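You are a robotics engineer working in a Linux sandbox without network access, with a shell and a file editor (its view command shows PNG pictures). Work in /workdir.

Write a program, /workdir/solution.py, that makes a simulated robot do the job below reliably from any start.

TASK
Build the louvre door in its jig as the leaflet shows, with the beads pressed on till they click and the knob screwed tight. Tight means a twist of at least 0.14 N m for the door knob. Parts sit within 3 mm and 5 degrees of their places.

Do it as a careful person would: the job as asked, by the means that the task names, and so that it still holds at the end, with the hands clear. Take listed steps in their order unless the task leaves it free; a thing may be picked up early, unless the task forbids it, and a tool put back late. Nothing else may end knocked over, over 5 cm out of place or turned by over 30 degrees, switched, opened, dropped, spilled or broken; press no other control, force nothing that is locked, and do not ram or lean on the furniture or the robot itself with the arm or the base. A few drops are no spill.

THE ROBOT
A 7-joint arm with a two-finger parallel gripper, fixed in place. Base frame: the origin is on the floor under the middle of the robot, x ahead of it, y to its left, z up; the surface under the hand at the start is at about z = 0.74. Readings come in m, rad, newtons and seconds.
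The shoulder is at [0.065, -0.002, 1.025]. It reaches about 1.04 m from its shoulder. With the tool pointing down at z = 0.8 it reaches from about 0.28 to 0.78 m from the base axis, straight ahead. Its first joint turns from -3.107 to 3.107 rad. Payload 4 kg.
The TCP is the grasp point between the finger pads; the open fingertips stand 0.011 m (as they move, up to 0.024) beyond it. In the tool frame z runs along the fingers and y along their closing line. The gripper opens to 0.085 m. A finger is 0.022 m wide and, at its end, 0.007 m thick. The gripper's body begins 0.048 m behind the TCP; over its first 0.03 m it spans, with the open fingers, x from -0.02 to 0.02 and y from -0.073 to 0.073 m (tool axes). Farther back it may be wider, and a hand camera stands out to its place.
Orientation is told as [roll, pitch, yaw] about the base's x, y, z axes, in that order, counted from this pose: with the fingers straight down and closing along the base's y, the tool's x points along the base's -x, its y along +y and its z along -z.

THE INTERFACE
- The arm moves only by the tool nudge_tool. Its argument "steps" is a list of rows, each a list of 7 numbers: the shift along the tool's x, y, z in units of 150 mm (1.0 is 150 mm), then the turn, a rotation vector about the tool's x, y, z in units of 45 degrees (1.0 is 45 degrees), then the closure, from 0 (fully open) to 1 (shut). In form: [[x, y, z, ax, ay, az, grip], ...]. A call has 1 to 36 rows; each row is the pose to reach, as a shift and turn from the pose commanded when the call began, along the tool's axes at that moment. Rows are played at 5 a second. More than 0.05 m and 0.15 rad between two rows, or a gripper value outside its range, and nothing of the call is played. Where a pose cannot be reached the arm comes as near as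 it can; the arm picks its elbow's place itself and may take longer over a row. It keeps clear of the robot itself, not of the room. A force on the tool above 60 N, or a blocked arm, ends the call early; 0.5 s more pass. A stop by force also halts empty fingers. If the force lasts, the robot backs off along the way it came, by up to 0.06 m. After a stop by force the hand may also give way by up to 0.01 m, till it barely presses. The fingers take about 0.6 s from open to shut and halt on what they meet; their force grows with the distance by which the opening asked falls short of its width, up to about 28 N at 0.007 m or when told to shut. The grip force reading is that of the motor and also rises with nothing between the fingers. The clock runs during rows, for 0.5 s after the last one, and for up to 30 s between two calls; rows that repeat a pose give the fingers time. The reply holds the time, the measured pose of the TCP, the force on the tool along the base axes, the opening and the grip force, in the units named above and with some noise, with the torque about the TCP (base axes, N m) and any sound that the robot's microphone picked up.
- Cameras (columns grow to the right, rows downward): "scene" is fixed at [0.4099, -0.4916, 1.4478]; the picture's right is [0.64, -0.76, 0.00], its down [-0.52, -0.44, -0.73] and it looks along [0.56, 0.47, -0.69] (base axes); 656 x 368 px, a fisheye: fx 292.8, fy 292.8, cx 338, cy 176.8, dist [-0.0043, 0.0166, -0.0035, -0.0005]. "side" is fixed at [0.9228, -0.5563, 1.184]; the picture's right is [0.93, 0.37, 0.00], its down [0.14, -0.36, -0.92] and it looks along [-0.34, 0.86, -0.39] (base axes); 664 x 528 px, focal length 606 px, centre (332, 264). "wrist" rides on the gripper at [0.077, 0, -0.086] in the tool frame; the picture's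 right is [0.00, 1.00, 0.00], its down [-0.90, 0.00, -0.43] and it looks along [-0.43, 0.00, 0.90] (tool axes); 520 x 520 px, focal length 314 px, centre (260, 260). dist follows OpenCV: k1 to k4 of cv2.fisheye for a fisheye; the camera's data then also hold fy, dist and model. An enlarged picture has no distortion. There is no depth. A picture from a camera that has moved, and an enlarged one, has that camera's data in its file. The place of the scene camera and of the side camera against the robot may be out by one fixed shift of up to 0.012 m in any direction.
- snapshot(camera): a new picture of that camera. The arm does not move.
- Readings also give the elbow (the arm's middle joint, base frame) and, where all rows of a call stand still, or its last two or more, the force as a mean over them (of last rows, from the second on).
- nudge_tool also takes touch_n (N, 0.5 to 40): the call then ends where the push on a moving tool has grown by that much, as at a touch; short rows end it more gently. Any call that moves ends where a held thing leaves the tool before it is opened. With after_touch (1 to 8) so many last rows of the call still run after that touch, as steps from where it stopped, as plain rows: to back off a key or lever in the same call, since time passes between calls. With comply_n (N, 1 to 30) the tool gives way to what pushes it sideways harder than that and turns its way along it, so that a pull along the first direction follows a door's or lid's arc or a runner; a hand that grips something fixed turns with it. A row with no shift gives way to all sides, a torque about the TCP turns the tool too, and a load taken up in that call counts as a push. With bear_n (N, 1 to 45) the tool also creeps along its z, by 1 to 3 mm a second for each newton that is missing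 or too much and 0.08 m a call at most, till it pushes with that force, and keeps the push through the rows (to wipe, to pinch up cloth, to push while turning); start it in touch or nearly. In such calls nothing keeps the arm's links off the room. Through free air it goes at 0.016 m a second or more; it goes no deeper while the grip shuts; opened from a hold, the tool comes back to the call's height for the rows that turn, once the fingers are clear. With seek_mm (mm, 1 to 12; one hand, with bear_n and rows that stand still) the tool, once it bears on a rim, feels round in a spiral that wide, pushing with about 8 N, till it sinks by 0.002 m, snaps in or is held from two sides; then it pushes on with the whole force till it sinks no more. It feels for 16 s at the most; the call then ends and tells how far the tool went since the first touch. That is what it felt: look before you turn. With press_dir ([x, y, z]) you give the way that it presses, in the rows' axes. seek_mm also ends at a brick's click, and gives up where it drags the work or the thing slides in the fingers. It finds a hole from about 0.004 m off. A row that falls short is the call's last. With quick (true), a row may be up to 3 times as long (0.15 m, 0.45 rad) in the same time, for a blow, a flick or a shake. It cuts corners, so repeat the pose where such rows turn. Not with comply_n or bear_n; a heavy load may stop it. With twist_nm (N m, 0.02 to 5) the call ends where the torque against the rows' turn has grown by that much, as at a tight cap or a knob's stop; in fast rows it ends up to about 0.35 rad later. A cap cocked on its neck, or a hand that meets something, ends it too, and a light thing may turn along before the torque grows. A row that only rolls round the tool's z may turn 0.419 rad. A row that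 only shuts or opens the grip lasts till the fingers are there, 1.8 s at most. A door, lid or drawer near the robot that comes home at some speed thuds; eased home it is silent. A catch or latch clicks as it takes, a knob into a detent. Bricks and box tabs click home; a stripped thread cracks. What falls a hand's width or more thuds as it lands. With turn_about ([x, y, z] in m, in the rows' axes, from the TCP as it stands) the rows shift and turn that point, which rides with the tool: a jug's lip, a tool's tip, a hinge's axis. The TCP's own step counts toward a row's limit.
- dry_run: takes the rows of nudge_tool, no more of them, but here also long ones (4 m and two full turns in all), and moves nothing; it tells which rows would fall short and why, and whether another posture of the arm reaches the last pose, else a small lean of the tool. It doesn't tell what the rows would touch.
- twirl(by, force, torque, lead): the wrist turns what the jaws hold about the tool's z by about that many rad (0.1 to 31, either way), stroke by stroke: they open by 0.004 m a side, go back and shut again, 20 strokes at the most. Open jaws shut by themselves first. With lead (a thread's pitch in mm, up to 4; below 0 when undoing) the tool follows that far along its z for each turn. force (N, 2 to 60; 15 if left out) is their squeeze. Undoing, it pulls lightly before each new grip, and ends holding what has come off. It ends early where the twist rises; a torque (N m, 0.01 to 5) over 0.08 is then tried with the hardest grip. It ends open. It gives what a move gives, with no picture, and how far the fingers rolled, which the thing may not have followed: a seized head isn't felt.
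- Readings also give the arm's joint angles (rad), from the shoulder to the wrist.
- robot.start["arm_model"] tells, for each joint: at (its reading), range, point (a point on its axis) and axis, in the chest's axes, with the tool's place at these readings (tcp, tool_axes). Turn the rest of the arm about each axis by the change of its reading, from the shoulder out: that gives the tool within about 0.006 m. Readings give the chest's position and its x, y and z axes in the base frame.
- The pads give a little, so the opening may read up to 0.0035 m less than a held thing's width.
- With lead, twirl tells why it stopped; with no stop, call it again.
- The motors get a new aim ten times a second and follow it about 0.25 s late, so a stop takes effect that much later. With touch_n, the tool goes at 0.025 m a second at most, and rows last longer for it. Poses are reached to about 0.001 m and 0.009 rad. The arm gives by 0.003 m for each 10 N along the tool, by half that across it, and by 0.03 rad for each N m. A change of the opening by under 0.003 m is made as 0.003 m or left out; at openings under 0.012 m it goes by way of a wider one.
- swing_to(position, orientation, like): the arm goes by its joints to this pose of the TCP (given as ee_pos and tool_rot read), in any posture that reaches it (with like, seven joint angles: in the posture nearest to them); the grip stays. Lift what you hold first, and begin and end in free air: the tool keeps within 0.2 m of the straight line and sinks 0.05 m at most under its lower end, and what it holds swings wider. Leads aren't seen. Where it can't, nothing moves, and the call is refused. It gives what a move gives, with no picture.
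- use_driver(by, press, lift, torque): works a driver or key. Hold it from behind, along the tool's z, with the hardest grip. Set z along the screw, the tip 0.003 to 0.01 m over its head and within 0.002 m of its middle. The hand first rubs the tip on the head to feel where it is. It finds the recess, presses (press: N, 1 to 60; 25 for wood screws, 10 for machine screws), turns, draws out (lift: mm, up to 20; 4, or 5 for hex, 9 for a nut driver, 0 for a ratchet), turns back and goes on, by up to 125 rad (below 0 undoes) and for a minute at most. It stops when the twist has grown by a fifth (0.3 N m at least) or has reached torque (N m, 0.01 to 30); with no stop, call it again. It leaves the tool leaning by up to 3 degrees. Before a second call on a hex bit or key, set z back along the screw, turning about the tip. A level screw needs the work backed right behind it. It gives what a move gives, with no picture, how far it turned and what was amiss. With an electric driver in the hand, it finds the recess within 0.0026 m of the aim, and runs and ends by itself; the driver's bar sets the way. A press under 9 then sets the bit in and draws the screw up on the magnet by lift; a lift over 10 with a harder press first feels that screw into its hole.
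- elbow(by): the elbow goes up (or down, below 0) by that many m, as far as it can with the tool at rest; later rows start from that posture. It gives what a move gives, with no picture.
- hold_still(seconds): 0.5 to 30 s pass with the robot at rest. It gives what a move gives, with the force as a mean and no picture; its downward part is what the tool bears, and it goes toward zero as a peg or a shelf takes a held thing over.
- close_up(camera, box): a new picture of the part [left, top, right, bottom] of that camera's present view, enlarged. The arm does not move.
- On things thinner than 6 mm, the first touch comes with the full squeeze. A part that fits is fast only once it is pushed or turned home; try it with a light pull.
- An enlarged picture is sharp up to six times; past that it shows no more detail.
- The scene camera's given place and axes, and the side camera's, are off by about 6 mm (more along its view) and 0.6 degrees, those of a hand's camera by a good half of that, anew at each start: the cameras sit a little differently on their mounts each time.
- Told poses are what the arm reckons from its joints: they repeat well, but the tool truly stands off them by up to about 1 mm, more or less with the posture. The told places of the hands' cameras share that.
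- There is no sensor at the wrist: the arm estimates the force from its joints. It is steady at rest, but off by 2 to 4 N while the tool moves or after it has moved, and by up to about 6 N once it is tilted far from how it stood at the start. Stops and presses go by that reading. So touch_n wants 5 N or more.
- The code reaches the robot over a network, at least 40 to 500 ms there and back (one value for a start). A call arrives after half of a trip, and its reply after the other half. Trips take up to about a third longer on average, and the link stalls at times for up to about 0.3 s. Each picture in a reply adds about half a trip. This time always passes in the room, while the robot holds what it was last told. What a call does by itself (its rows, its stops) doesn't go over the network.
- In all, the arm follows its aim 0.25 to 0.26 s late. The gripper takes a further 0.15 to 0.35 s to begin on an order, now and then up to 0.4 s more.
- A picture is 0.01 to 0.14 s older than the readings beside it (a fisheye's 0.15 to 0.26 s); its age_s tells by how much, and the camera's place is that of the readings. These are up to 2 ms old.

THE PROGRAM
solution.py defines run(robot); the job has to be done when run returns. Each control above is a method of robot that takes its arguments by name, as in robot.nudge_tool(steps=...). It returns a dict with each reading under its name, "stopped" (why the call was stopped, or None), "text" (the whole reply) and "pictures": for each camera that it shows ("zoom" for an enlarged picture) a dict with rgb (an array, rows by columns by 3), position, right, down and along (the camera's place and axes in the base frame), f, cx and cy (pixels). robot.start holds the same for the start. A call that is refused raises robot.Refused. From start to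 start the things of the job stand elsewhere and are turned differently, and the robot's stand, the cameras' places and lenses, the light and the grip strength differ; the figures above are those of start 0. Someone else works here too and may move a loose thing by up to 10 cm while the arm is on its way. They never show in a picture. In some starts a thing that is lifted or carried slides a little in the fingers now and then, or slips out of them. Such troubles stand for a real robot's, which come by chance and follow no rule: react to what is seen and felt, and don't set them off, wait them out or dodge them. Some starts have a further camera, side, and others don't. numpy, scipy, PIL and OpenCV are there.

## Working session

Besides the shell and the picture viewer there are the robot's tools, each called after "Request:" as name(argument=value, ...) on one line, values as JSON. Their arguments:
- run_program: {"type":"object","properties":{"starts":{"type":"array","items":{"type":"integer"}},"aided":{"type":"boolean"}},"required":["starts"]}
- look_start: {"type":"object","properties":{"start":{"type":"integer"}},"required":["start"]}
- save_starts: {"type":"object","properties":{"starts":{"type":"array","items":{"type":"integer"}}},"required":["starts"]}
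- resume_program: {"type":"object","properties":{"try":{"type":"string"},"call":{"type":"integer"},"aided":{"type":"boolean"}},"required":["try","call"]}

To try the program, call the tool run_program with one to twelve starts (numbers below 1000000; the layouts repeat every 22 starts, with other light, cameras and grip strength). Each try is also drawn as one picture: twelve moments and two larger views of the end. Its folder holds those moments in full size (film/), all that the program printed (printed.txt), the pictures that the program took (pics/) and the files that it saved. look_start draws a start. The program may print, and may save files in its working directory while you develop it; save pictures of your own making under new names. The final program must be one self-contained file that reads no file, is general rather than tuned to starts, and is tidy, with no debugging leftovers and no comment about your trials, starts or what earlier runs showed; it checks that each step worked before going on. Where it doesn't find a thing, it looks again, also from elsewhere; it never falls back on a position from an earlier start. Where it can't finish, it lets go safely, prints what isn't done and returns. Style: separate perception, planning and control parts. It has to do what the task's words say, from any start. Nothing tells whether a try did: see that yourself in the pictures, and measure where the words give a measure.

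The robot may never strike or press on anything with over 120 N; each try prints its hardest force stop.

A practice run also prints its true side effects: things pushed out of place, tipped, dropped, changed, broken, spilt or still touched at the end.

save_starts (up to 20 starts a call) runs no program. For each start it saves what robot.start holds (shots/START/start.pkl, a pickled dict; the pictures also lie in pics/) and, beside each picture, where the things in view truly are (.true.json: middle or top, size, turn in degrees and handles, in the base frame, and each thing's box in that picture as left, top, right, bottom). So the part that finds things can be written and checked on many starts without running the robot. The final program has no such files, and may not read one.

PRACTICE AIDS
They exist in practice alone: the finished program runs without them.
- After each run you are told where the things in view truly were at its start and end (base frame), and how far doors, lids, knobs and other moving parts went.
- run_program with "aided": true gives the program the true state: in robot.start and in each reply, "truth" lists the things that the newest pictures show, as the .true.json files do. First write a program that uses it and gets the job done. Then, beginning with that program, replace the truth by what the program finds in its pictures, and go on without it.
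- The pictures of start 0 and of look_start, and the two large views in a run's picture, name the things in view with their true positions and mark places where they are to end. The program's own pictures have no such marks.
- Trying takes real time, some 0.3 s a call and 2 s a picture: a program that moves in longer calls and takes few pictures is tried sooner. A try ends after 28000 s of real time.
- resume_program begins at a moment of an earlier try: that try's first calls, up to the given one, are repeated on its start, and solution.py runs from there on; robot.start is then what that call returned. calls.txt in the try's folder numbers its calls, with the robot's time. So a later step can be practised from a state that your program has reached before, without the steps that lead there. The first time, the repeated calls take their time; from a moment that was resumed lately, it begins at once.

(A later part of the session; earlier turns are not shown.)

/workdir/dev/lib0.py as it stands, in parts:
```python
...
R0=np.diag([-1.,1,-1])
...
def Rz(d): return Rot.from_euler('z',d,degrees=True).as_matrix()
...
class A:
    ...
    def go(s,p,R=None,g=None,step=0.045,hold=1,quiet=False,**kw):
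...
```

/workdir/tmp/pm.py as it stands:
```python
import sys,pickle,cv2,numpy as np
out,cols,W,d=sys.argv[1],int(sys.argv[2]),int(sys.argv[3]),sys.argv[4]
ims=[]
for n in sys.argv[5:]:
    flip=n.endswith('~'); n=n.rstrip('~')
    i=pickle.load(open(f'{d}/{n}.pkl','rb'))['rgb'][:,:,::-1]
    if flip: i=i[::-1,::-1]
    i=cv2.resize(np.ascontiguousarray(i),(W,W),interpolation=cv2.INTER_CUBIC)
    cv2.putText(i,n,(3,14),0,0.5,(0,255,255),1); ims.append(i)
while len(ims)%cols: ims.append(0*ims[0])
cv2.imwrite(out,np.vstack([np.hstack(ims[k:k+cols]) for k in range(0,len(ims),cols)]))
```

Request:
run_program(starts=[1], aided=true)

```text
start 1: the program ran to its end; ended at 146 s after 89 calls; force stops 0; side effects: ld knob is still touched; picture: runs/006_start1/film.png
truly, at the start (base frame, m): knob stile middle [0.487, 0.099, 0.761], turned -4.0 degrees; plain stile middle [0.508, 0.179, 0.755], turned -2.0 degrees; door rail middle [0.664, -0.518, 0.755], turned -173.0 degrees; door rail middle [0.521, 0.35, 0.755], turned -84.0 degrees; walnut peg middle [0.587, 0.278, 0.767], turned 180.0 degrees; walnut peg middle [0.587, 0.242, 0.767], turned 180.0 degrees; walnut peg middle [0.623, 0.278, 0.767], turned 180.0 degrees; walnut peg middle [0.623, 0.242, 0.767], turned 180.0 degrees; louvre slat middle [0.39, -0.391, 0.77], turned -90.0 degrees; louvre slat middle [0.39, -0.417, 0.77], turned -90.0 degrees; louvre slat middle [0.39, -0.443, 0.77], turned -90.0 degrees; louvre slat middle [0.39, -0.469, 0.77], turned -90.0 degrees; louvre slat middle [0.39, -0.495, 0.77], turned -90.0 degrees; louvre slat middle [0.39, -0.521, 0.77], turned -90.0 degrees; louvre slat middle [0.39, -0.547, 0.77], turned -90.0 degrees; louvre slat middle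 [0.39, -0.573, 0.77], turned -90.0 degrees
truly, at the end (base frame, m): knob stile middle [0.487, 0.099, 0.761], turned -4.0 degrees; plain stile middle [0.508, 0.179, 0.755], turned -2.0 degrees; door rail middle [0.664, -0.518, 0.755], turned -173.0 degrees; door rail middle [0.521, 0.35, 0.755], turned -84.0 degrees; walnut peg middle [0.587, 0.278, 0.767], turned 180.0 degrees; walnut peg middle [0.587, 0.242, 0.767], turned 180.0 degrees; walnut peg middle [0.623, 0.278, 0.767], turned 180.0 degrees; walnut peg middle [0.623, 0.242, 0.767], turned 180.0 degrees; louvre slat middle [0.376, -0.39, 0.766], turned 108.0 degrees; louvre slat middle [0.391, -0.418, 0.77], turned -90.0 degrees; louvre slat middle [0.39, -0.443, 0.77], turned -90.0 degrees; louvre slat middle [0.39, -0.469, 0.77], turned -90.0 degrees; louvre slat middle [0.39, -0.495, 0.77], turned -90.0 degrees; louvre slat middle [0.39, -0.521, 0.77], turned -90.0 degrees; louvre slat middle [0.39, -0.547, 0.77], turned -90.0 degrees; louvre slat middle [0.39, -0.573, 0.77], turned -90.0 degrees
0.024 [-1.279, 1.276, 0.321, 0.035, -0.682, 2.058, 0.431]
go [ 0.3  -0.6   0.95] err [0.2 0.1 0.2] [-0.0013 -0.0015 -0.0032] None [-0.2, 1.0, -1.7] 0.024 [-0.632, 0.798, 0.716, 1.239, -0.096, 0.967, 0.593]
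go [ 0.3  -0.6   0.95] err [ 0.2  0.5 -0.1] [ 0.0034  0.0003 -0.0032] None [1.6, 1.8, -2.1] 0.024 [-0.11, 1.248, 1.265, 1.578, 0.133, 0.517, 0.031]
go [ 0.504 -0.495  0.87 ] err [ 0.3 -0.6  0.1] [-0.002   0.     -0.0018] None [0.1, 2.2, -1.6] 0.024 [-0.597, 1.082, 0.787, 0.785, -0.679, 1.461, -0.447]
go [ 0.504 -0.495  0.777] err [ 0.2 -0.2  0.7] [-0.002   0.     -0.0018] None [-0.1, 0.4, -1.8] 0.024 [-0.586, 1.178, 0.74, 0.89, -0.707, 1.278, -0.408]
go [ 0.504 -0.495  0.777] err [ 0.1 -0.2  0.6] [-0.002   0.     -0.0018] None [0.0, 0.4, -1.5] 0.0377 [-0.586, 1.178, 0.74, 0.89, -0.707, 1.278, -0.408]
go [ 0.504 -0.495  0.9  ] err [0.4 0.2 0.9] [-0.002   0.     -0.0018] None [0.1, 1.2, -2.8] 0.0377 [-0.607, 1.056, 0.792, 0.731, -0.667, 1.525, -0.469]
go [ 0.7401 -0.3803  0.8989] err [ 0.9 -0.8  1.2] [ 0.002  -0.0019 -0.0042] None [0.0, 2.4, -1.7] 0.0847 [-0.3, 1.004, 0.592, 0.887, -0.632, 0.946, 0.298]
go [ 0.7659 -0.3946  0.8355] err [ 0.7 -1.   0.6] [ 0.002  -0.0019 -0.0042] None [0.4, 1.4, -1.1] 0.0499 [-0.337, 1.148, 0.565, 0.764, -0.646, 0.908, 0.272]
go [ 0.7911 -0.4085  0.7739] err [ 0.6 -1.2  0.5] [ 0.002  -0.0019 -0.0042] None [0.6, 0.8, -0.8] 0.0499 [-0.386, 1.314, 0.56, 0.56, -0.646, 0.92, 0.208]
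go [ 0.7911 -0.4085  0.7739] err [ 0.9 -1.1  0.6] [ 0.0005 -0.001  -0.005 ] None [-0.4, 1.1, -0.7] 0.0312 [-0.384, 1.316, 0.56, 0.56, -0.646, 0.92, 0.206]
clock: 134.1
ee_pos: [0.792, -0.4096, 0.7745]
tool_rot: [-0.001, 0.437, 2.63]
force: [-0.4, 1.1, -0.7]
mean force: [-0.18, 0.93, -0.77]
moment: [-0.13, -0.04, 0.06]
finger_gap: 0.0312
gripper_force: 43.2
joint angles: [-0.384, 1.316, 0.56, 0.56, -0.646, 0.92, 0.206]
elbow: [0.436, -0.1591, 1.1281]
joints allow a turn about the tool's z of: [3.316, -2.967]
chest position: [-0.0001, 0.0, 1.0249]
chest axes: [[1.0, 0.0, 0.0], [0.0, 1.0, 0.0], [0.0, 0.0, 1.0]]
go [ 0.7611 -0.4085  0.9239] err [ 1.  -1.5  0.7] [ 0.0005 -0.001  -0.005 ] None [0.2, 1.8, -3.6] 0.0312 [-0.384, 1.093, 0.611, 0.592, -0.627, 1.121, 0.22]
go [ 0.3  -0.6   0.95] err [-0.1  0.5  0.4] [ 0.0017 -0.0011 -0.0028] None [-0.6, 0.3, -2.6] 0.0312 [-1.162, 0.911, 0.096, 0.733, -0.077, 1.503, 2.239]
go [ 0.3  -0.6   0.95] err [0.2 0.3 0.4] [0.0031 0.0019 0.0004] None [0.4, 1.4, -1.6] 0.0312 [-0.464, 0.817, 0.658, 1.464, 0.541, 0.737, 1.531]
```

```bash
cd /workdir; cut -c1-190 runs/006_start1/printed.txt | grep -v chest | head -90; sed -i 's/i=cv2.resize(np.ascontiguousarray(i),(W,W),interpolation=cv2.INTER_CUBIC)/h,w=i.shape[:2]; i=i[:,(w-h)\/\/2:(w-h)\/\/2+h] if w>h else i; i=cv2.resize(np.ascontiguousarray(i),(W,W),interpolation=cv2.INTER_CUBIC)/' tmp/pm.py; python3 tmp/pm.py tmp/a.png 5 400 runs/006_start1 g85 g60 g44 g30 g12 g0 gs gw60 gw30 gw18 gw12 gw0 sl0 sl1 sl2;  python3 tmp/pm.py tmp/b.png 4 500 runs/006_start1 sl3 sl3a sl3b sl4 sl5 sl6 sl7 sl8 b0 b1 b2 b3; python3 tmp/pm.py tmp/c.png 4 500 runs/006_start1 b4 b5 b6 b7 b8 b10 b11 b12 k1 k3 k5 k6
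```

```text
go [ 0.45 -0.3   1.  ] err [-0.1  0.4  0.1] [0.     0.     0.0002] None [2.3, 1.8, -1.3] 0.0852 [-0.435, 0.478, 0.354, 1.401, -0.166, 1.292, -0.771]
go [ 0.3  -0.6   0.95] err [ 0.4 -0.1 -0.5] [0.     0.     0.0022] None [0.8, 1.2, -2.6] 0.0852 [-1.18, 0.913, 0.037, 0.731, -0.028, 1.499, 1.175]
go [ 0.3  -0.6   0.95] err [0.7 0.5 0.7] [-0.0045  0.0004  0.0002] None [0.5, 1.2, -2.3] 0.0852 [-1.243, 0.915, -0.159, 0.737, 0.127, 1.494, 2.15]
go [ 0.3  -0.6   0.95] err [0.7 0.5 0.7] [-0.0045  0.0004  0.0002] None [0.4, 1.2, -2.3] 0.0852 [-1.243, 0.915, -0.159, 0.737, 0.127, 1.494, 2.15]
85 0.1
go [ 0.3  -0.6   0.95] err [0.7 0.5 0.7] [-0.0045  0.0004  0.0002] None [0.4, 1.1, -2.3] 0.0605 [-1.243, 0.915, -0.159, 0.737, 0.127, 1.494, 2.15]
60 0.1
go [ 0.3  -0.6   0.95] err [0.7 0.5 0.7] [-0.0045  0.0004  0.0002] None [0.4, 1.1, -2.3] 0.0444 [-1.243, 0.915, -0.159, 0.737, 0.127, 1.494, 2.15]
44 0.1
go [ 0.3  -0.6   0.95] err [0.7 0.5 0.7] [-0.0045  0.0004  0.0002] None [0.4, 1.1, -2.3] 0.0305 [-1.243, 0.915, -0.159, 0.737, 0.127, 1.494, 2.15]
30 0.1
go [ 0.3  -0.6   0.95] err [0.7 0.5 0.7] [-0.0045  0.0004  0.0002] None [0.4, 1.2, -2.3] 0.0185 [-1.243, 0.915, -0.159, 0.737, 0.127, 1.494, 2.15]
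18 0.0
go [ 0.3  -0.6   0.95] err [0.7 0.5 0.7] [-0.0045  0.0004  0.0002] None [0.4, 1.2, -2.3] 0.0125 [-1.243, 0.915, -0.159, 0.737, 0.127, 1.494, 2.15]
12 0.1
go [ 0.3  -0.6   0.95] err [0.7 0.5 0.7] [-0.0045  0.0004  0.0002] None [0.4, 1.2, -2.3] 0.0065 [-1.243, 0.915, -0.159, 0.737, 0.127, 1.494, 2.15]
6 0.1
go [ 0.3  -0.6   0.95] err [0.7 0.5 0.7] [-0.0045  0.0004  0.0002] None [0.4, 1.1, -2.3] 0.0 [-1.243, 0.915, -0.159, 0.737, 0.127, 1.494, 2.15]
0 34.4
go [ 0.3  -0.6   0.95] err [ 0.4 -0.2  0.2] [0.     0.     0.0028] None [1.4, 0.0, -1.3] 0.0 [-1.15, 0.913, 0.131, 0.73, -0.105, 1.504, 0.684]
go [ 0.39  -0.391  0.87 ] err [0.  0.4 0.3] [-0.003  -0.004   0.0016] None [-0.3, 2.3, -1.1] 0.018 [-0.88, 0.646, -0.012, 1.539, 0.009, 0.953, 0.867]
go [ 0.39  -0.391  0.797] err [0.3 0.  0. ] [0.     0.     0.0016] None [0.2, 1.2, -2.4] 0.018 [-0.878, 0.761, -0.01, 1.599, 0.009, 0.78, 0.867]
go [ 0.39  -0.391  0.797] err [ 0.4 -0.2  0.3] [-0.002  -0.002   0.0016] None [0.5, 0.8, -2.7] 0.006 [-0.878, 0.761, -0.009, 1.599, 0.009, 0.78, 0.866]
clock: 53.9
ee_pos: [0.3904, -0.3912, 0.7973]
tool_rot: [0.002, 0.002, -3.14]
force: [0.5, 0.8, -2.7]
mean force: [0.37, 0.99, -2.56]
moment: [-0.34, 0.12, -0.03]
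finger_gap: 0.006
gripper_force: 41.3
joint angles: [-0.878, 0.761, -0.009, 1.599, 0.009, 0.78, 0.866]
elbow: [0.2409, -0.2261, 1.3301]
joints allow a turn about the tool's z of: [4.712, -2.967]
go [ 0.39  -0.391  0.897] err [ 0.7  0.5 -0.1] [ 0.     -0.002   0.0016] None [1.7, 1.3, -1.3] 0.006 [-0.878, 0.614, -0.012, 1.499, 0.007, 1.026, 0.867]
go [ 0.3  -0.6   0.95] err [0.1 0.  0.5] [ 0.0026 -0.0016  0.0018] None [0.5, 1.2, -1.9] 0.006 [-1.148, 0.913, 0.138, 0.73, -0.112, 1.506, 0.688]
go [ 0.3  -0.6   0.95] err [-0.4  2.  -0.7] [-0.1617  0.0974 -0.0054] None [0.5, 0.6, -0.7] 0.006 [-1.297, 1.248, 0.079, 0.038, -0.328, 2.046, 0.648]
go [ 0.3  -0.6   0.95] err [ 0.1  2.  -0.4] [-0.1604  0.0948  0.001 ] None [2.4, 1.1, -3.0] 0.006 [-0.62, 0.749, 0.525, 1.374, 0.358, 0.824, 1.773]
go [ 0.39  -0.391  0.87 ] err [-10.3 -17.3 -39.1] [-0.1739  0.0907 -0.0147] None [-1.4, -4.0, 2.1] 0.006 [-0.487, 0.726, 0.501, 1.648, -0.206, 0.768, 0.993]
go [ 0.39  -0.391  0.798] err [ -8.5 -15.8  31.8] [-0.0012 -0.009   0.0011] stopped in row 3: the force on the tool changed by as much as was asked; the commanded pose now lies on the row's 
go [ 0.3815 -0.4068  0.8298] err [-0.8  0.4 -0.2] [0.0102 0.0128 0.0101] None [0.9, 0.3, -1.8] 0.018 [-0.492, 0.728, 0.492, 1.642, -0.204, 0.777, 1.002]
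go [ 0.39  -0.391  0.87 ] err [-0.8  0.5  0.4] [0.0101 0.0108 0.0121] None [-0.5, 1.5, 0.7] 0.018 [-0.44, 0.656, 0.517, 1.625, -0.169, 0.869, 0.955]
go [ 0.504 -0.495  0.87 ] err [ 0.   1.9 -2.7] [0.0139 0.0111 0.0103] None [1.6, 1.6, -1.2] 0.0379 [-0.616, 1.086, 0.733, 0.764, -0.635, 1.47, -0.459]
go [ 0.504 -0.495  0.776] err [-0.8  2.9 -2.7] [0.0139 0.0111 0.0103] None [0.4, 0.6, -0.3] 0.0379 [-0.602, 1.178, 0.689, 0.878, -0.661, 1.278, -0.419]
go [ 0.5032 -0.4921  0.7733] err [ 0.  -0.1  0.2] [0. 0. 0.] None [0.3, 0.7, -0.2] 0.024 [-0.602, 1.178, 0.689, 0.878, -0.661, 1.278, -0.419]
clock: 90.8
ee_pos: [0.5032, -0.4922, 0.7735]
tool_rot: [0.011, -0.014, 1.581]
force: [0.3, 0.7, -0.2]
mean force: [0.39, 0.68, -0.18]
moment: [-0.2, 0.17, 0.09]
finger_gap: 0.024
gripper_force: 42.3
joint angles: [-0.602, 1.178, 0.689, 0.878, -0.661, 1.278, -0.419]
elbow: [0.378, -0.2271, 1.182]
joints allow a turn about the tool's z of: [2.793, -4.014]
go [ 0.5032 -0.4921  0.8933] err [ 0.2  0.3 -0.2] [0. 0. 0.] None [-0.2, 1.2, -1.9] 0.024 [-0.623, 1.059, 0.735, 0.726, -0.623, 1.522, -0.475]
go [ 0.3  -0.6   0.95] err [ 33.6  19.3 -10.1] [-0.0477  0.0763 -0.1607] None [0.1, 3.1, -2.1] 0.024 [-1.279, 1.276, 0.321, 0.035, -0.682, 2.058, 0.431]
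go [ 0.3  -0.6   0.95] err [0.2 0.1 0.2] [-0.0013 -0.0015 -0.0032] None [-0.2, 1.0, -1.7] 0.024 [-0.632, 0.798, 0.716, 1.239, -0.096, 0.967, 0.593]
go [ 0.3  -0.6   0.95] err [ 0.2  0.5 -0.1] [ 0.0034  0.0003 -0.0032] None [1.6, 1.8, -2.1] 0.024 [-0.11, 1.248, 1.265, 1.578, 0.133, 0.517, 0.031]
go [ 0.504 -0.495  0.87 ] err [ 0.3 -0.6  0.1] [-0.002   0.     -0.0018] None [0.1, 2.2, -1.6] 0.024 [-0.597, 1.082, 0.787, 0.785, -0.679, 1.461, -0.447]
go [ 0.504 -0.495  0.777] err [ 0.2 -0.2  0.7] [-0.002   0.     -0.0018] None [-0.1, 0.4, -1.8] 0.024 [-0.586, 1.178, 0.74, 0.89, -0.707, 1.278, -0.408]
go [ 0.504 -0.495  0.777] err [ 0.1 -0.2  0.6] [-0.002   0.     -0.0018] None [0.0, 0.4, -1.5] 0.0377 [-0.586, 1.178, 0.74, 0.89, -0.707, 1.278, -0.408]
go [ 0.504 -0.495  0.9  ] err [0.4 0.2 0.9] [-0.002   0.     -0.0018] None [0.1, 1.2, -2.8] 0.0377 [-0.607, 1.056, 0.792, 0.731, -0.667, 1.525, -0.469]
go [ 0.7401 -0.3803  0.8989] err [ 0.9 -0.8  1.2] [ 0.002  -0.0019 -0.0042] None [0.0, 2.4, -1.7] 0.0847 [-0.3, 1.004, 0.592, 0.887, -0.632, 0.946, 0.298]
go [ 0.7659 -0.3946  0.8355] err [ 0.7 -1.   0.6] [ 0.002  -0.0019 -0.0042] None [0.4, 1.4, -1.1] 0.0499 [-0.337, 1.148, 0.565, 0.764, -0.646, 0.908, 0.272]
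go [ 0.7911 -0.4085  0.7739] err [ 0.6 -1.2  0.5] [ 0.002  -0.0019 -0.0042] None [0.6, 0.8, -0.8] 0.0499 [-0.386, 1.314, 0.56, 0.56, -0.646, 0.92, 0.208]
go [ 0.7911 -0.4085  0.7739] err [ 0.9 -1.1  0.6] [ 0.0005 -0.001  -0.005 ] None [-0.4, 1.1, -0.7] 0.0312 [-0.384, 1.316, 0.56, 0.56, -0.646, 0.92, 0.206]
clock: 134.1
ee_pos: [0.792, -0.4096, 0.7745]
tool_rot: [-0.001, 0.437, 2.63]
force: [-0.4, 1.1, -0.7]
mean force: [-0.18, 0.93, -0.77]
moment: [-0.13, -0.04, 0.06]
finger_gap: 0.0312
gripper_force: 43.2
joint angles: [-0.384, 1.316, 0.56, 0.56, -0.646, 0.92, 0.206]
elbow: [0.436, -0.1591, 1.1281]
joints allow a turn about the tool's z of: [3.316, -2.967]
go [ 0.7611 -0.4085  0.9239] err [ 1.  -1.5  0.7] [ 0.0005 -0.001  -0.005 ] None [0.2, 1.8, -3.6] 0.0312 [-0.384, 1.093, 0.611, 0.592, -0.627, 1.121, 0.22]
go [ 0.3  -0.6   0.95] err [-0.1  0.5  0.4] [ 0.0017 -0.0011 -0.0028] None [-0.6, 0.3, -2.6] 0.0312 [-1.162, 0.911, 0.096, 0.733, -0.077, 1.503, 2.239]
go [ 0.3  -0.6   0.95] err [0.2 0.3 0.4] [0.0031 0.0019 0.0004] None [0.4, 1.4, -1.6] 0.0312 [-0.464, 0.817, 0.658, 1.464, 0.541, 0.737, 1.531]
```

View /workdir/tmp/a.png

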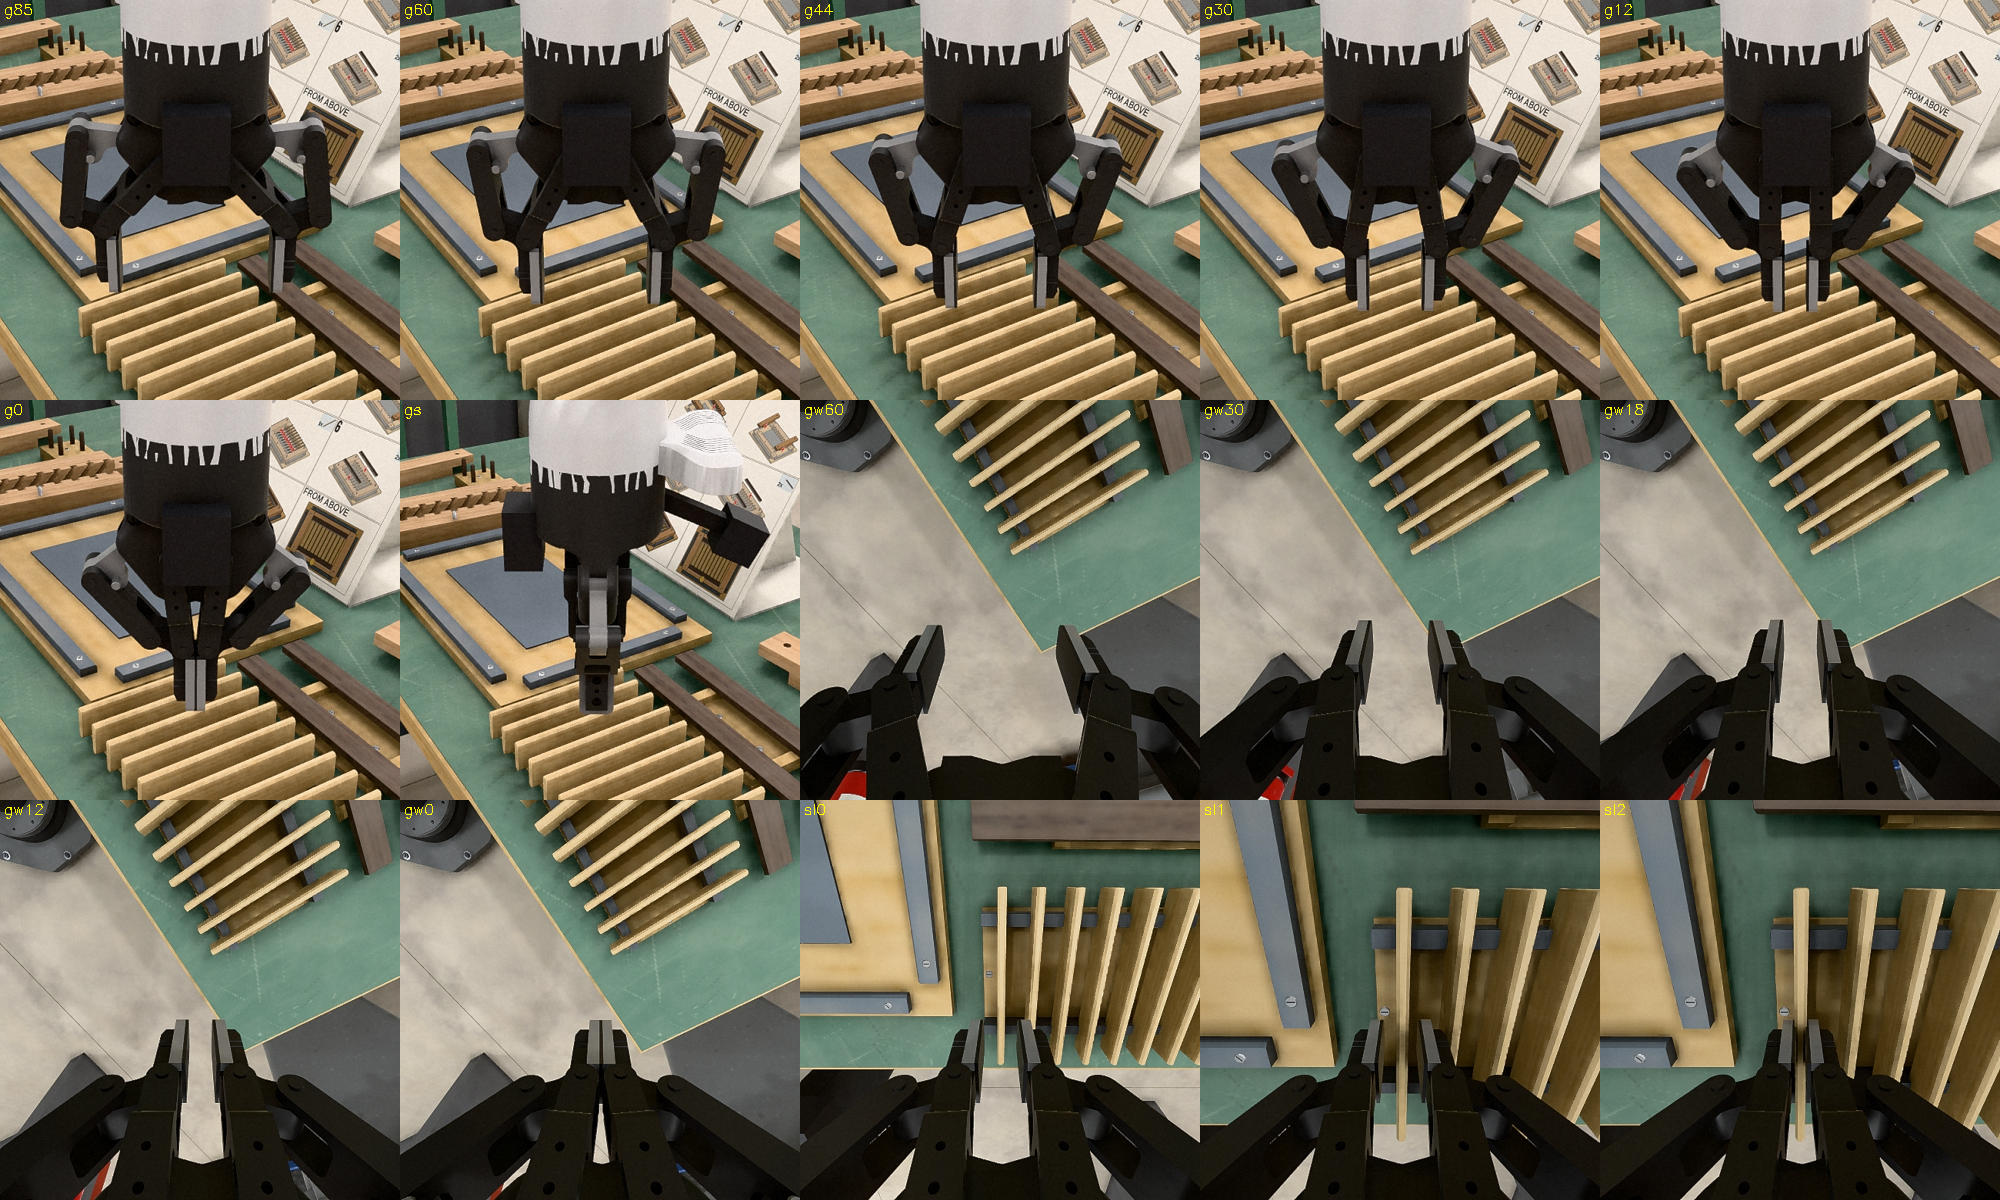

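View /workdir/tmp/b.png

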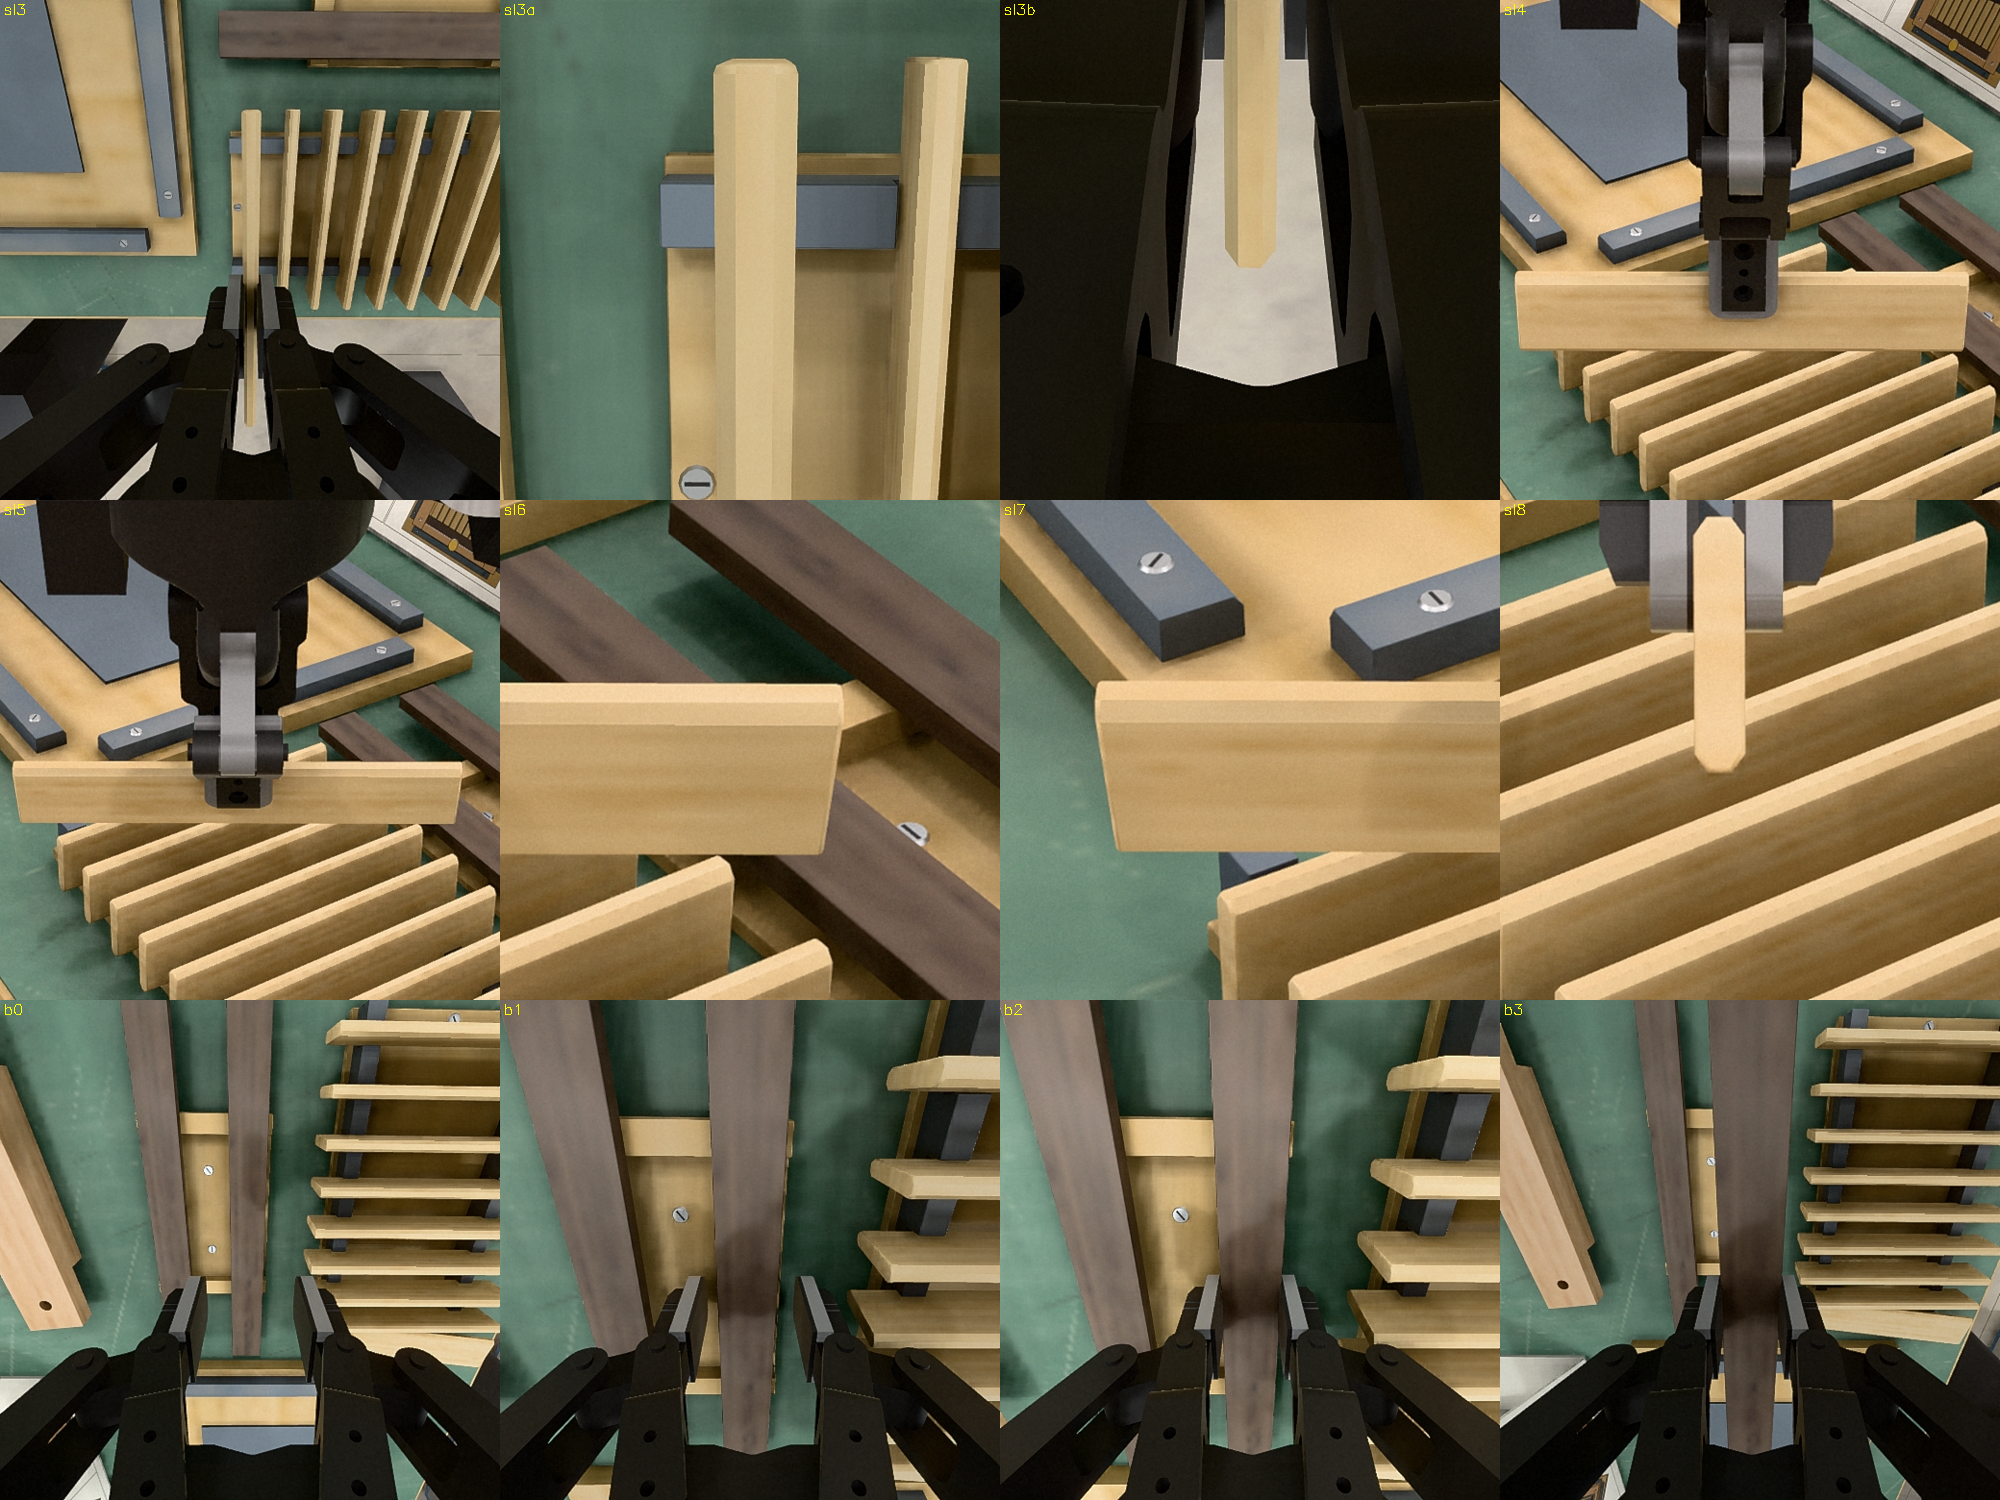

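View /workdir/tmp/c.png

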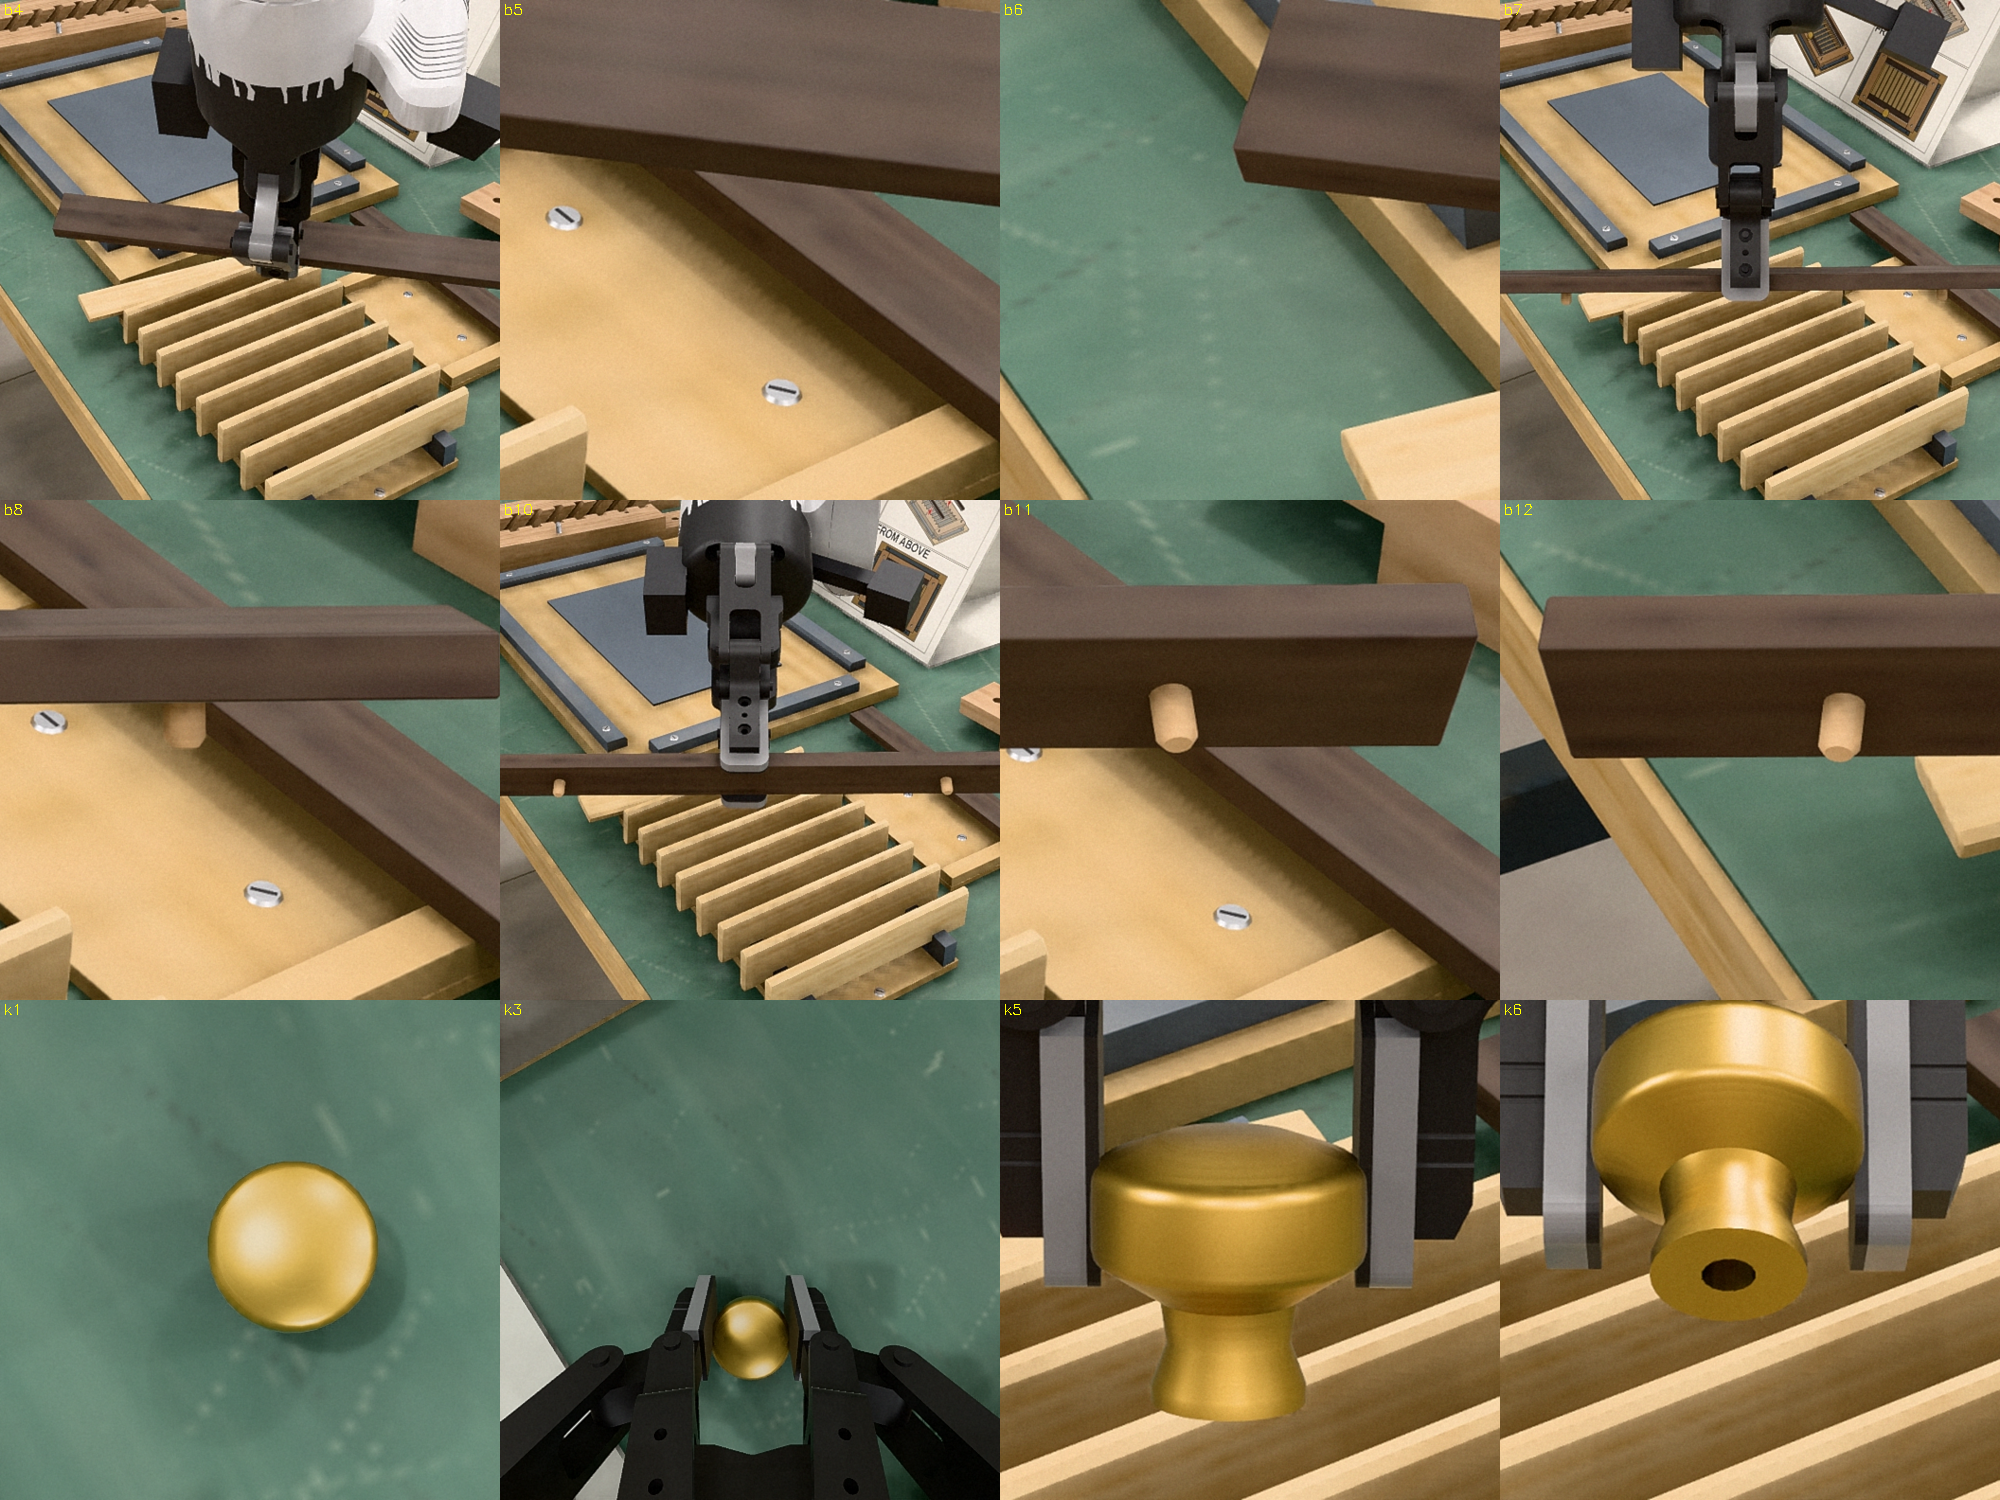

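```bash
cd /workdir; grep "stopped in row" runs/006_start1/printed.txt; cat dev/lib0.py > solution.py; cat >> solution.py <<'E'
def run(robot):
    a=A(robot)
    Rc=np.array([[0,1,0],[-0.9026,0,-0.4305],[-0.4305,0,0.9026]]).T; C=np.array([0.0767,0,-0.086])
    def hand():
        p=robot.snapshot(camera='wrist')['pictures']['wrist']; R=Rot.from_matrix(np.c_[p['right'],p['down'],p['along']]@Rc.T).as_matrix()
        return p['position']-R@C,R
    def mv(p,R=None,pic=False,**kw):
        r=a.go(p,R,quiet=True,**kw); s='%s ee %s'%(np.round(np.array(p)*1000,1),np.round((np.array(r['ee_pos'])-p)*1000,1))
        if pic:
            hp,hR=hand(); s+=' cam %s rot %s'%(np.round((hp-p)*1000,2),np.round(Rot.from_matrix(hR@a.R.T).as_rotvec()*1000,1))
        print(s,r['force'],r['joint angles'],r['clock']); return r
    P=np.array([0.485,-0.15,0.86])
    mv(P+[0,0,0.1],Rz(90)@R0,g=1)
    mv(P,pic=True,hold=0); mv(P,pic=True,hold=0); mv(P,pic=True,hold=3)
    for d in (0.2,0.4,0.6,0.8,1.0,1.5,1.3,1.1,0.9,0.7,0.5,0): mv(P+[0,d/1000,0],pic=True,hold=0)
    for d in (0.2,0.4,0.6,0.8,1.0,1.5,1.3,1.1,0.9,0.7,0.5,0): mv(P+[d/1000,0,0],pic=True,hold=0)
    for d in range(1,9): mv(P+[0,0,-d*0.004],pic=True,hold=0,step=0.002)
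    for d in (1,2,3,4,6,8,6,4,2,0): mv(P+[0,0,-0.032],Rz(90+d*0.0573)@R0,pic=True,hold=0)
    print('touch')
    r=a.go([0.485,-0.15,0.77],step=0.003,touch_n=5); print(r['text'])
    print(robot.hold_still(seconds=1)['text'])
    r=robot.nudge_tool(steps=[[0,0,0,0,0,0,1]]*3); print(r['text'])
    for k in range(4):
        r=robot.nudge_tool(steps=[[0,0,0.001/0.15,0,0,0,1]]*3); print(r['ee_pos'],r['force'],r.get('mean force'))
    r=robot.nudge_tool(steps=[[0,0,-0.01/0.15,0,0,0,1]]*3); print(r['ee_pos'],r['force'],r.get('mean force'))
    r=robot.nudge_tool(steps=[[0,0,0,0,0,0,1]]*15,bear_n=15); print(r['text'])
    r=robot.nudge_tool(steps=[[0,0,0,0,0,0,1]]*3); print(r['ee_pos'],r['force'],r.get('mean force'))
    r=robot.nudge_tool(steps=[[0,0,-0.03/0.15,0,0,0,1]]*3); print(r['ee_pos'],r['force'],r.get('mean force'))
    print(robot.dry_run(steps=[[0,-2,0,0,0,0,1],[0,-4,0,0,0,0,1]]))
    print(robot.dry_run(steps=[[0,0,-0.5,0,0,0,1]]))
    r=robot.nudge_tool(steps=[[0,-0.3*k,-0.1*k,0,0,0,1] for k in range(1,12)]); print(r['text'],r['stopped'])
    r=robot.nudge_tool(steps=[[0,0,0,0,0,0,1]]*3); print(r['text'])
E
```

```text
go [ 0.39  -0.391  0.798] err [ -8.5 -15.8  31.8] [-0.0012 -0.009   0.0011] stopped in row 3: the force on the tool changed by as much as was asked; the commanded pose now lies on the row's line, as far along as the tool got [0.4, -1.4, 0.6] 0.006 [-0.489, 0.723, 0.494, 1.656, -0.209, 0.754, 0.993]
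```

Request:
run_program(starts=[1], aided=true)

```text
start 1: the program ran to its end; ended at 103 s after 106 calls; force stops 0; side effects: ld leaflet is still touched; picture: runs/007_start1/film.png
truly, at the start (base frame, m): knob stile middle [0.487, 0.099, 0.761], turned -4.0 degrees; plain stile middle [0.508, 0.179, 0.755], turned -2.0 degrees; door rail middle [0.664, -0.518, 0.755], turned -173.0 degrees; door rail middle [0.521, 0.35, 0.755], turned -84.0 degrees; walnut peg middle [0.587, 0.278, 0.767], turned 180.0 degrees; walnut peg middle [0.587, 0.242, 0.767], turned 180.0 degrees; walnut peg middle [0.623, 0.278, 0.767], turned 180.0 degrees; walnut peg middle [0.623, 0.242, 0.767], turned 180.0 degrees; louvre slat middle [0.39, -0.391, 0.77], turned -90.0 degrees; louvre slat middle [0.39, -0.417, 0.77], turned -90.0 degrees; louvre slat middle [0.39, -0.443, 0.77], turned -90.0 degrees; louvre slat middle [0.39, -0.469, 0.77], turned -90.0 degrees; louvre slat middle [0.39, -0.495, 0.77], turned -90.0 degrees; louvre slat middle [0.39, -0.521, 0.77], turned -90.0 degrees; louvre slat middle [0.39, -0.547, 0.77], turned -90.0 degrees; louvre slat middle [0.39, -0.573, 0.77], turned -90.0 degrees
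truly, at the end (base frame, m): knob stile middle [0.487, 0.099, 0.761], turned -4.0 degrees; plain stile middle [0.508, 0.179, 0.755], turned -2.0 degrees; door rail middle [0.664, -0.518, 0.755], turned -173.0 degrees; door rail middle [0.521, 0.35, 0.755], turned -84.0 degrees; walnut peg middle [0.587, 0.278, 0.767], turned 180.0 degrees; walnut peg middle [0.587, 0.242, 0.767], turned 180.0 degrees; walnut peg middle [0.623, 0.278, 0.767], turned 180.0 degrees; walnut peg middle [0.623, 0.242, 0.767], turned 180.0 degrees; louvre slat middle [0.39, -0.391, 0.77], turned -90.0 degrees; louvre slat middle [0.39, -0.417, 0.77], turned -90.0 degrees; louvre slat middle [0.39, -0.443, 0.77], turned -90.0 degrees; louvre slat middle [0.39, -0.469, 0.77], turned -90.0 degrees; louvre slat middle [0.39, -0.495, 0.77], turned -90.0 degrees; louvre slat middle [0.39, -0.521, 0.77], turned -90.0 degrees; louvre slat middle [0.39, -0.547, 0.77], turned -90.0 degrees; louvre slat middle [0.39, -0.573, 0.77], turned -90.0 degrees
[0.746, 0.788]}, {'name': 'walnut peg', 'centre': [0.623, 0.278, 0.767], 'size': [0.008, 0.008, 0.042], 'yaw': 180.0, 'tilt': 0, 'foot_top_z': [0.746, 0.788]}, {'name': 'walnut peg', 'centre': [0.623, 0.242, 0.767], 'size': [0.008, 0.008, 0.042], 'yaw': 180.0, 'tilt': 0, 'foot_top_z': [0.746, 0.788]}, {'name': 'louvre slat', 'centre': [0.39, -0.391, 0.77], 'size': [0.006, 0.147, 0.03], 'yaw': -90.0, 'tilt': 0, 'foot_top_z': [0.755, 0.785]}, {'name': 'louvre slat', 'centre': [0.39, -0.417, 0.77], 'size': [0.006, 0.147, 0.03], 'yaw': -90.0, 'tilt': 0, 'foot_top_z': [0.755, 0.785]}, {'name': 'louvre slat', 'centre': [0.39, -0.443, 0.77], 'size': [0.006, 0.147, 0.03], 'yaw': -90.0, 'tilt': 0, 'foot_top_z': [0.755, 0.785]}, {'name': 'louvre slat', 'centre':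 [0.39, -0.469, 0.77], 'size': [0.006, 0.147, 0.03], 'yaw': -90.0, 'tilt': 0, 'foot_top_z': [0.755, 0.785]}, {'name': 'louvre slat', 'centre': [0.39, -0.495, 0.77], 'size': [0.006, 0.147, 0.03], 'yaw': -90.0, 'tilt': 0, 'foot_top_z': [0.755, 0.785]}, {'name': 'louvre slat', 'centre': [0.39, -0.521, 0.77], 'size': [0.006, 0.147, 0.03], 'yaw': -90.0, 'tilt': 0, 'foot_top_z': [0.755, 0.785]}, {'name': 'louvre slat', 'centre': [0.39, -0.547, 0.77], 'size': [0.006, 0.147, 0.03], 'yaw': -90.0, 'tilt': 0, 'foot_top_z': [0.755, 0.785]}, {'name': 'louvre slat', 'centre': [0.39, -0.573, 0.77], 'size': [0.006, 0.147, 0.03], 'yaw': -90.0, 'tilt': 0, 'foot_top_z': [0.755, 0.785]}], 'pictures': {}}
clock: 101.8
ee_pos: [0.7604, -0.1496, 0.8942]
tool_rot: [-0.012, -0.003, 1.567]
force: [-1.9, 0.5, 2.3]
moment: [-0.14, -0.29, 0.06]
finger_gap: 0.0
gripper_force: 34.1
joint angles: [-0.211, 1.311, 0.298, 0.024, -0.302, 1.798, -1.358]
elbow: [0.4569, -0.0909, 1.1312]
out of reach, approached as far as the arm can: row 7 (row 7: joint 4 at its end (1 is at the shoulder); short by 0.043 m and 0.0 rad)
joints allow a turn about the tool's z of: [1.745, -4.363]
chest position: [-0.0002, 0.0, 1.0249]
chest axes: [[1.0, 0.0, 0.0001], [0.0, 1.0, 0.0], [-0.0001, 0.0, 1.0]] None
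clock: 103.3
ee_pos: [0.76, -0.1495, 0.8938]
tool_rot: [-0.01, -0.002, 1.567]
force: [-1.6, 0.5, 1.8]
mean force: [-1.74, 0.57, 1.96]
moment: [-0.13, -0.25, 0.06]
finger_gap: 0.0
gripper_force: 34.3
joint angles: [-0.209, 1.311, 0.298, 0.024, -0.3, 1.798, -1.358]
elbow: [0.4571, -0.0899, 1.131]
joints allow a turn about the tool's z of: [1.745, -4.363]
chest position: [-0.0002, 0.0, 1.0249]
chest axes: [[1.0, 0.0, 0.0001], [0.0, 1.0, 0.0], [-0.0001, 0.0, 1.0]]
```

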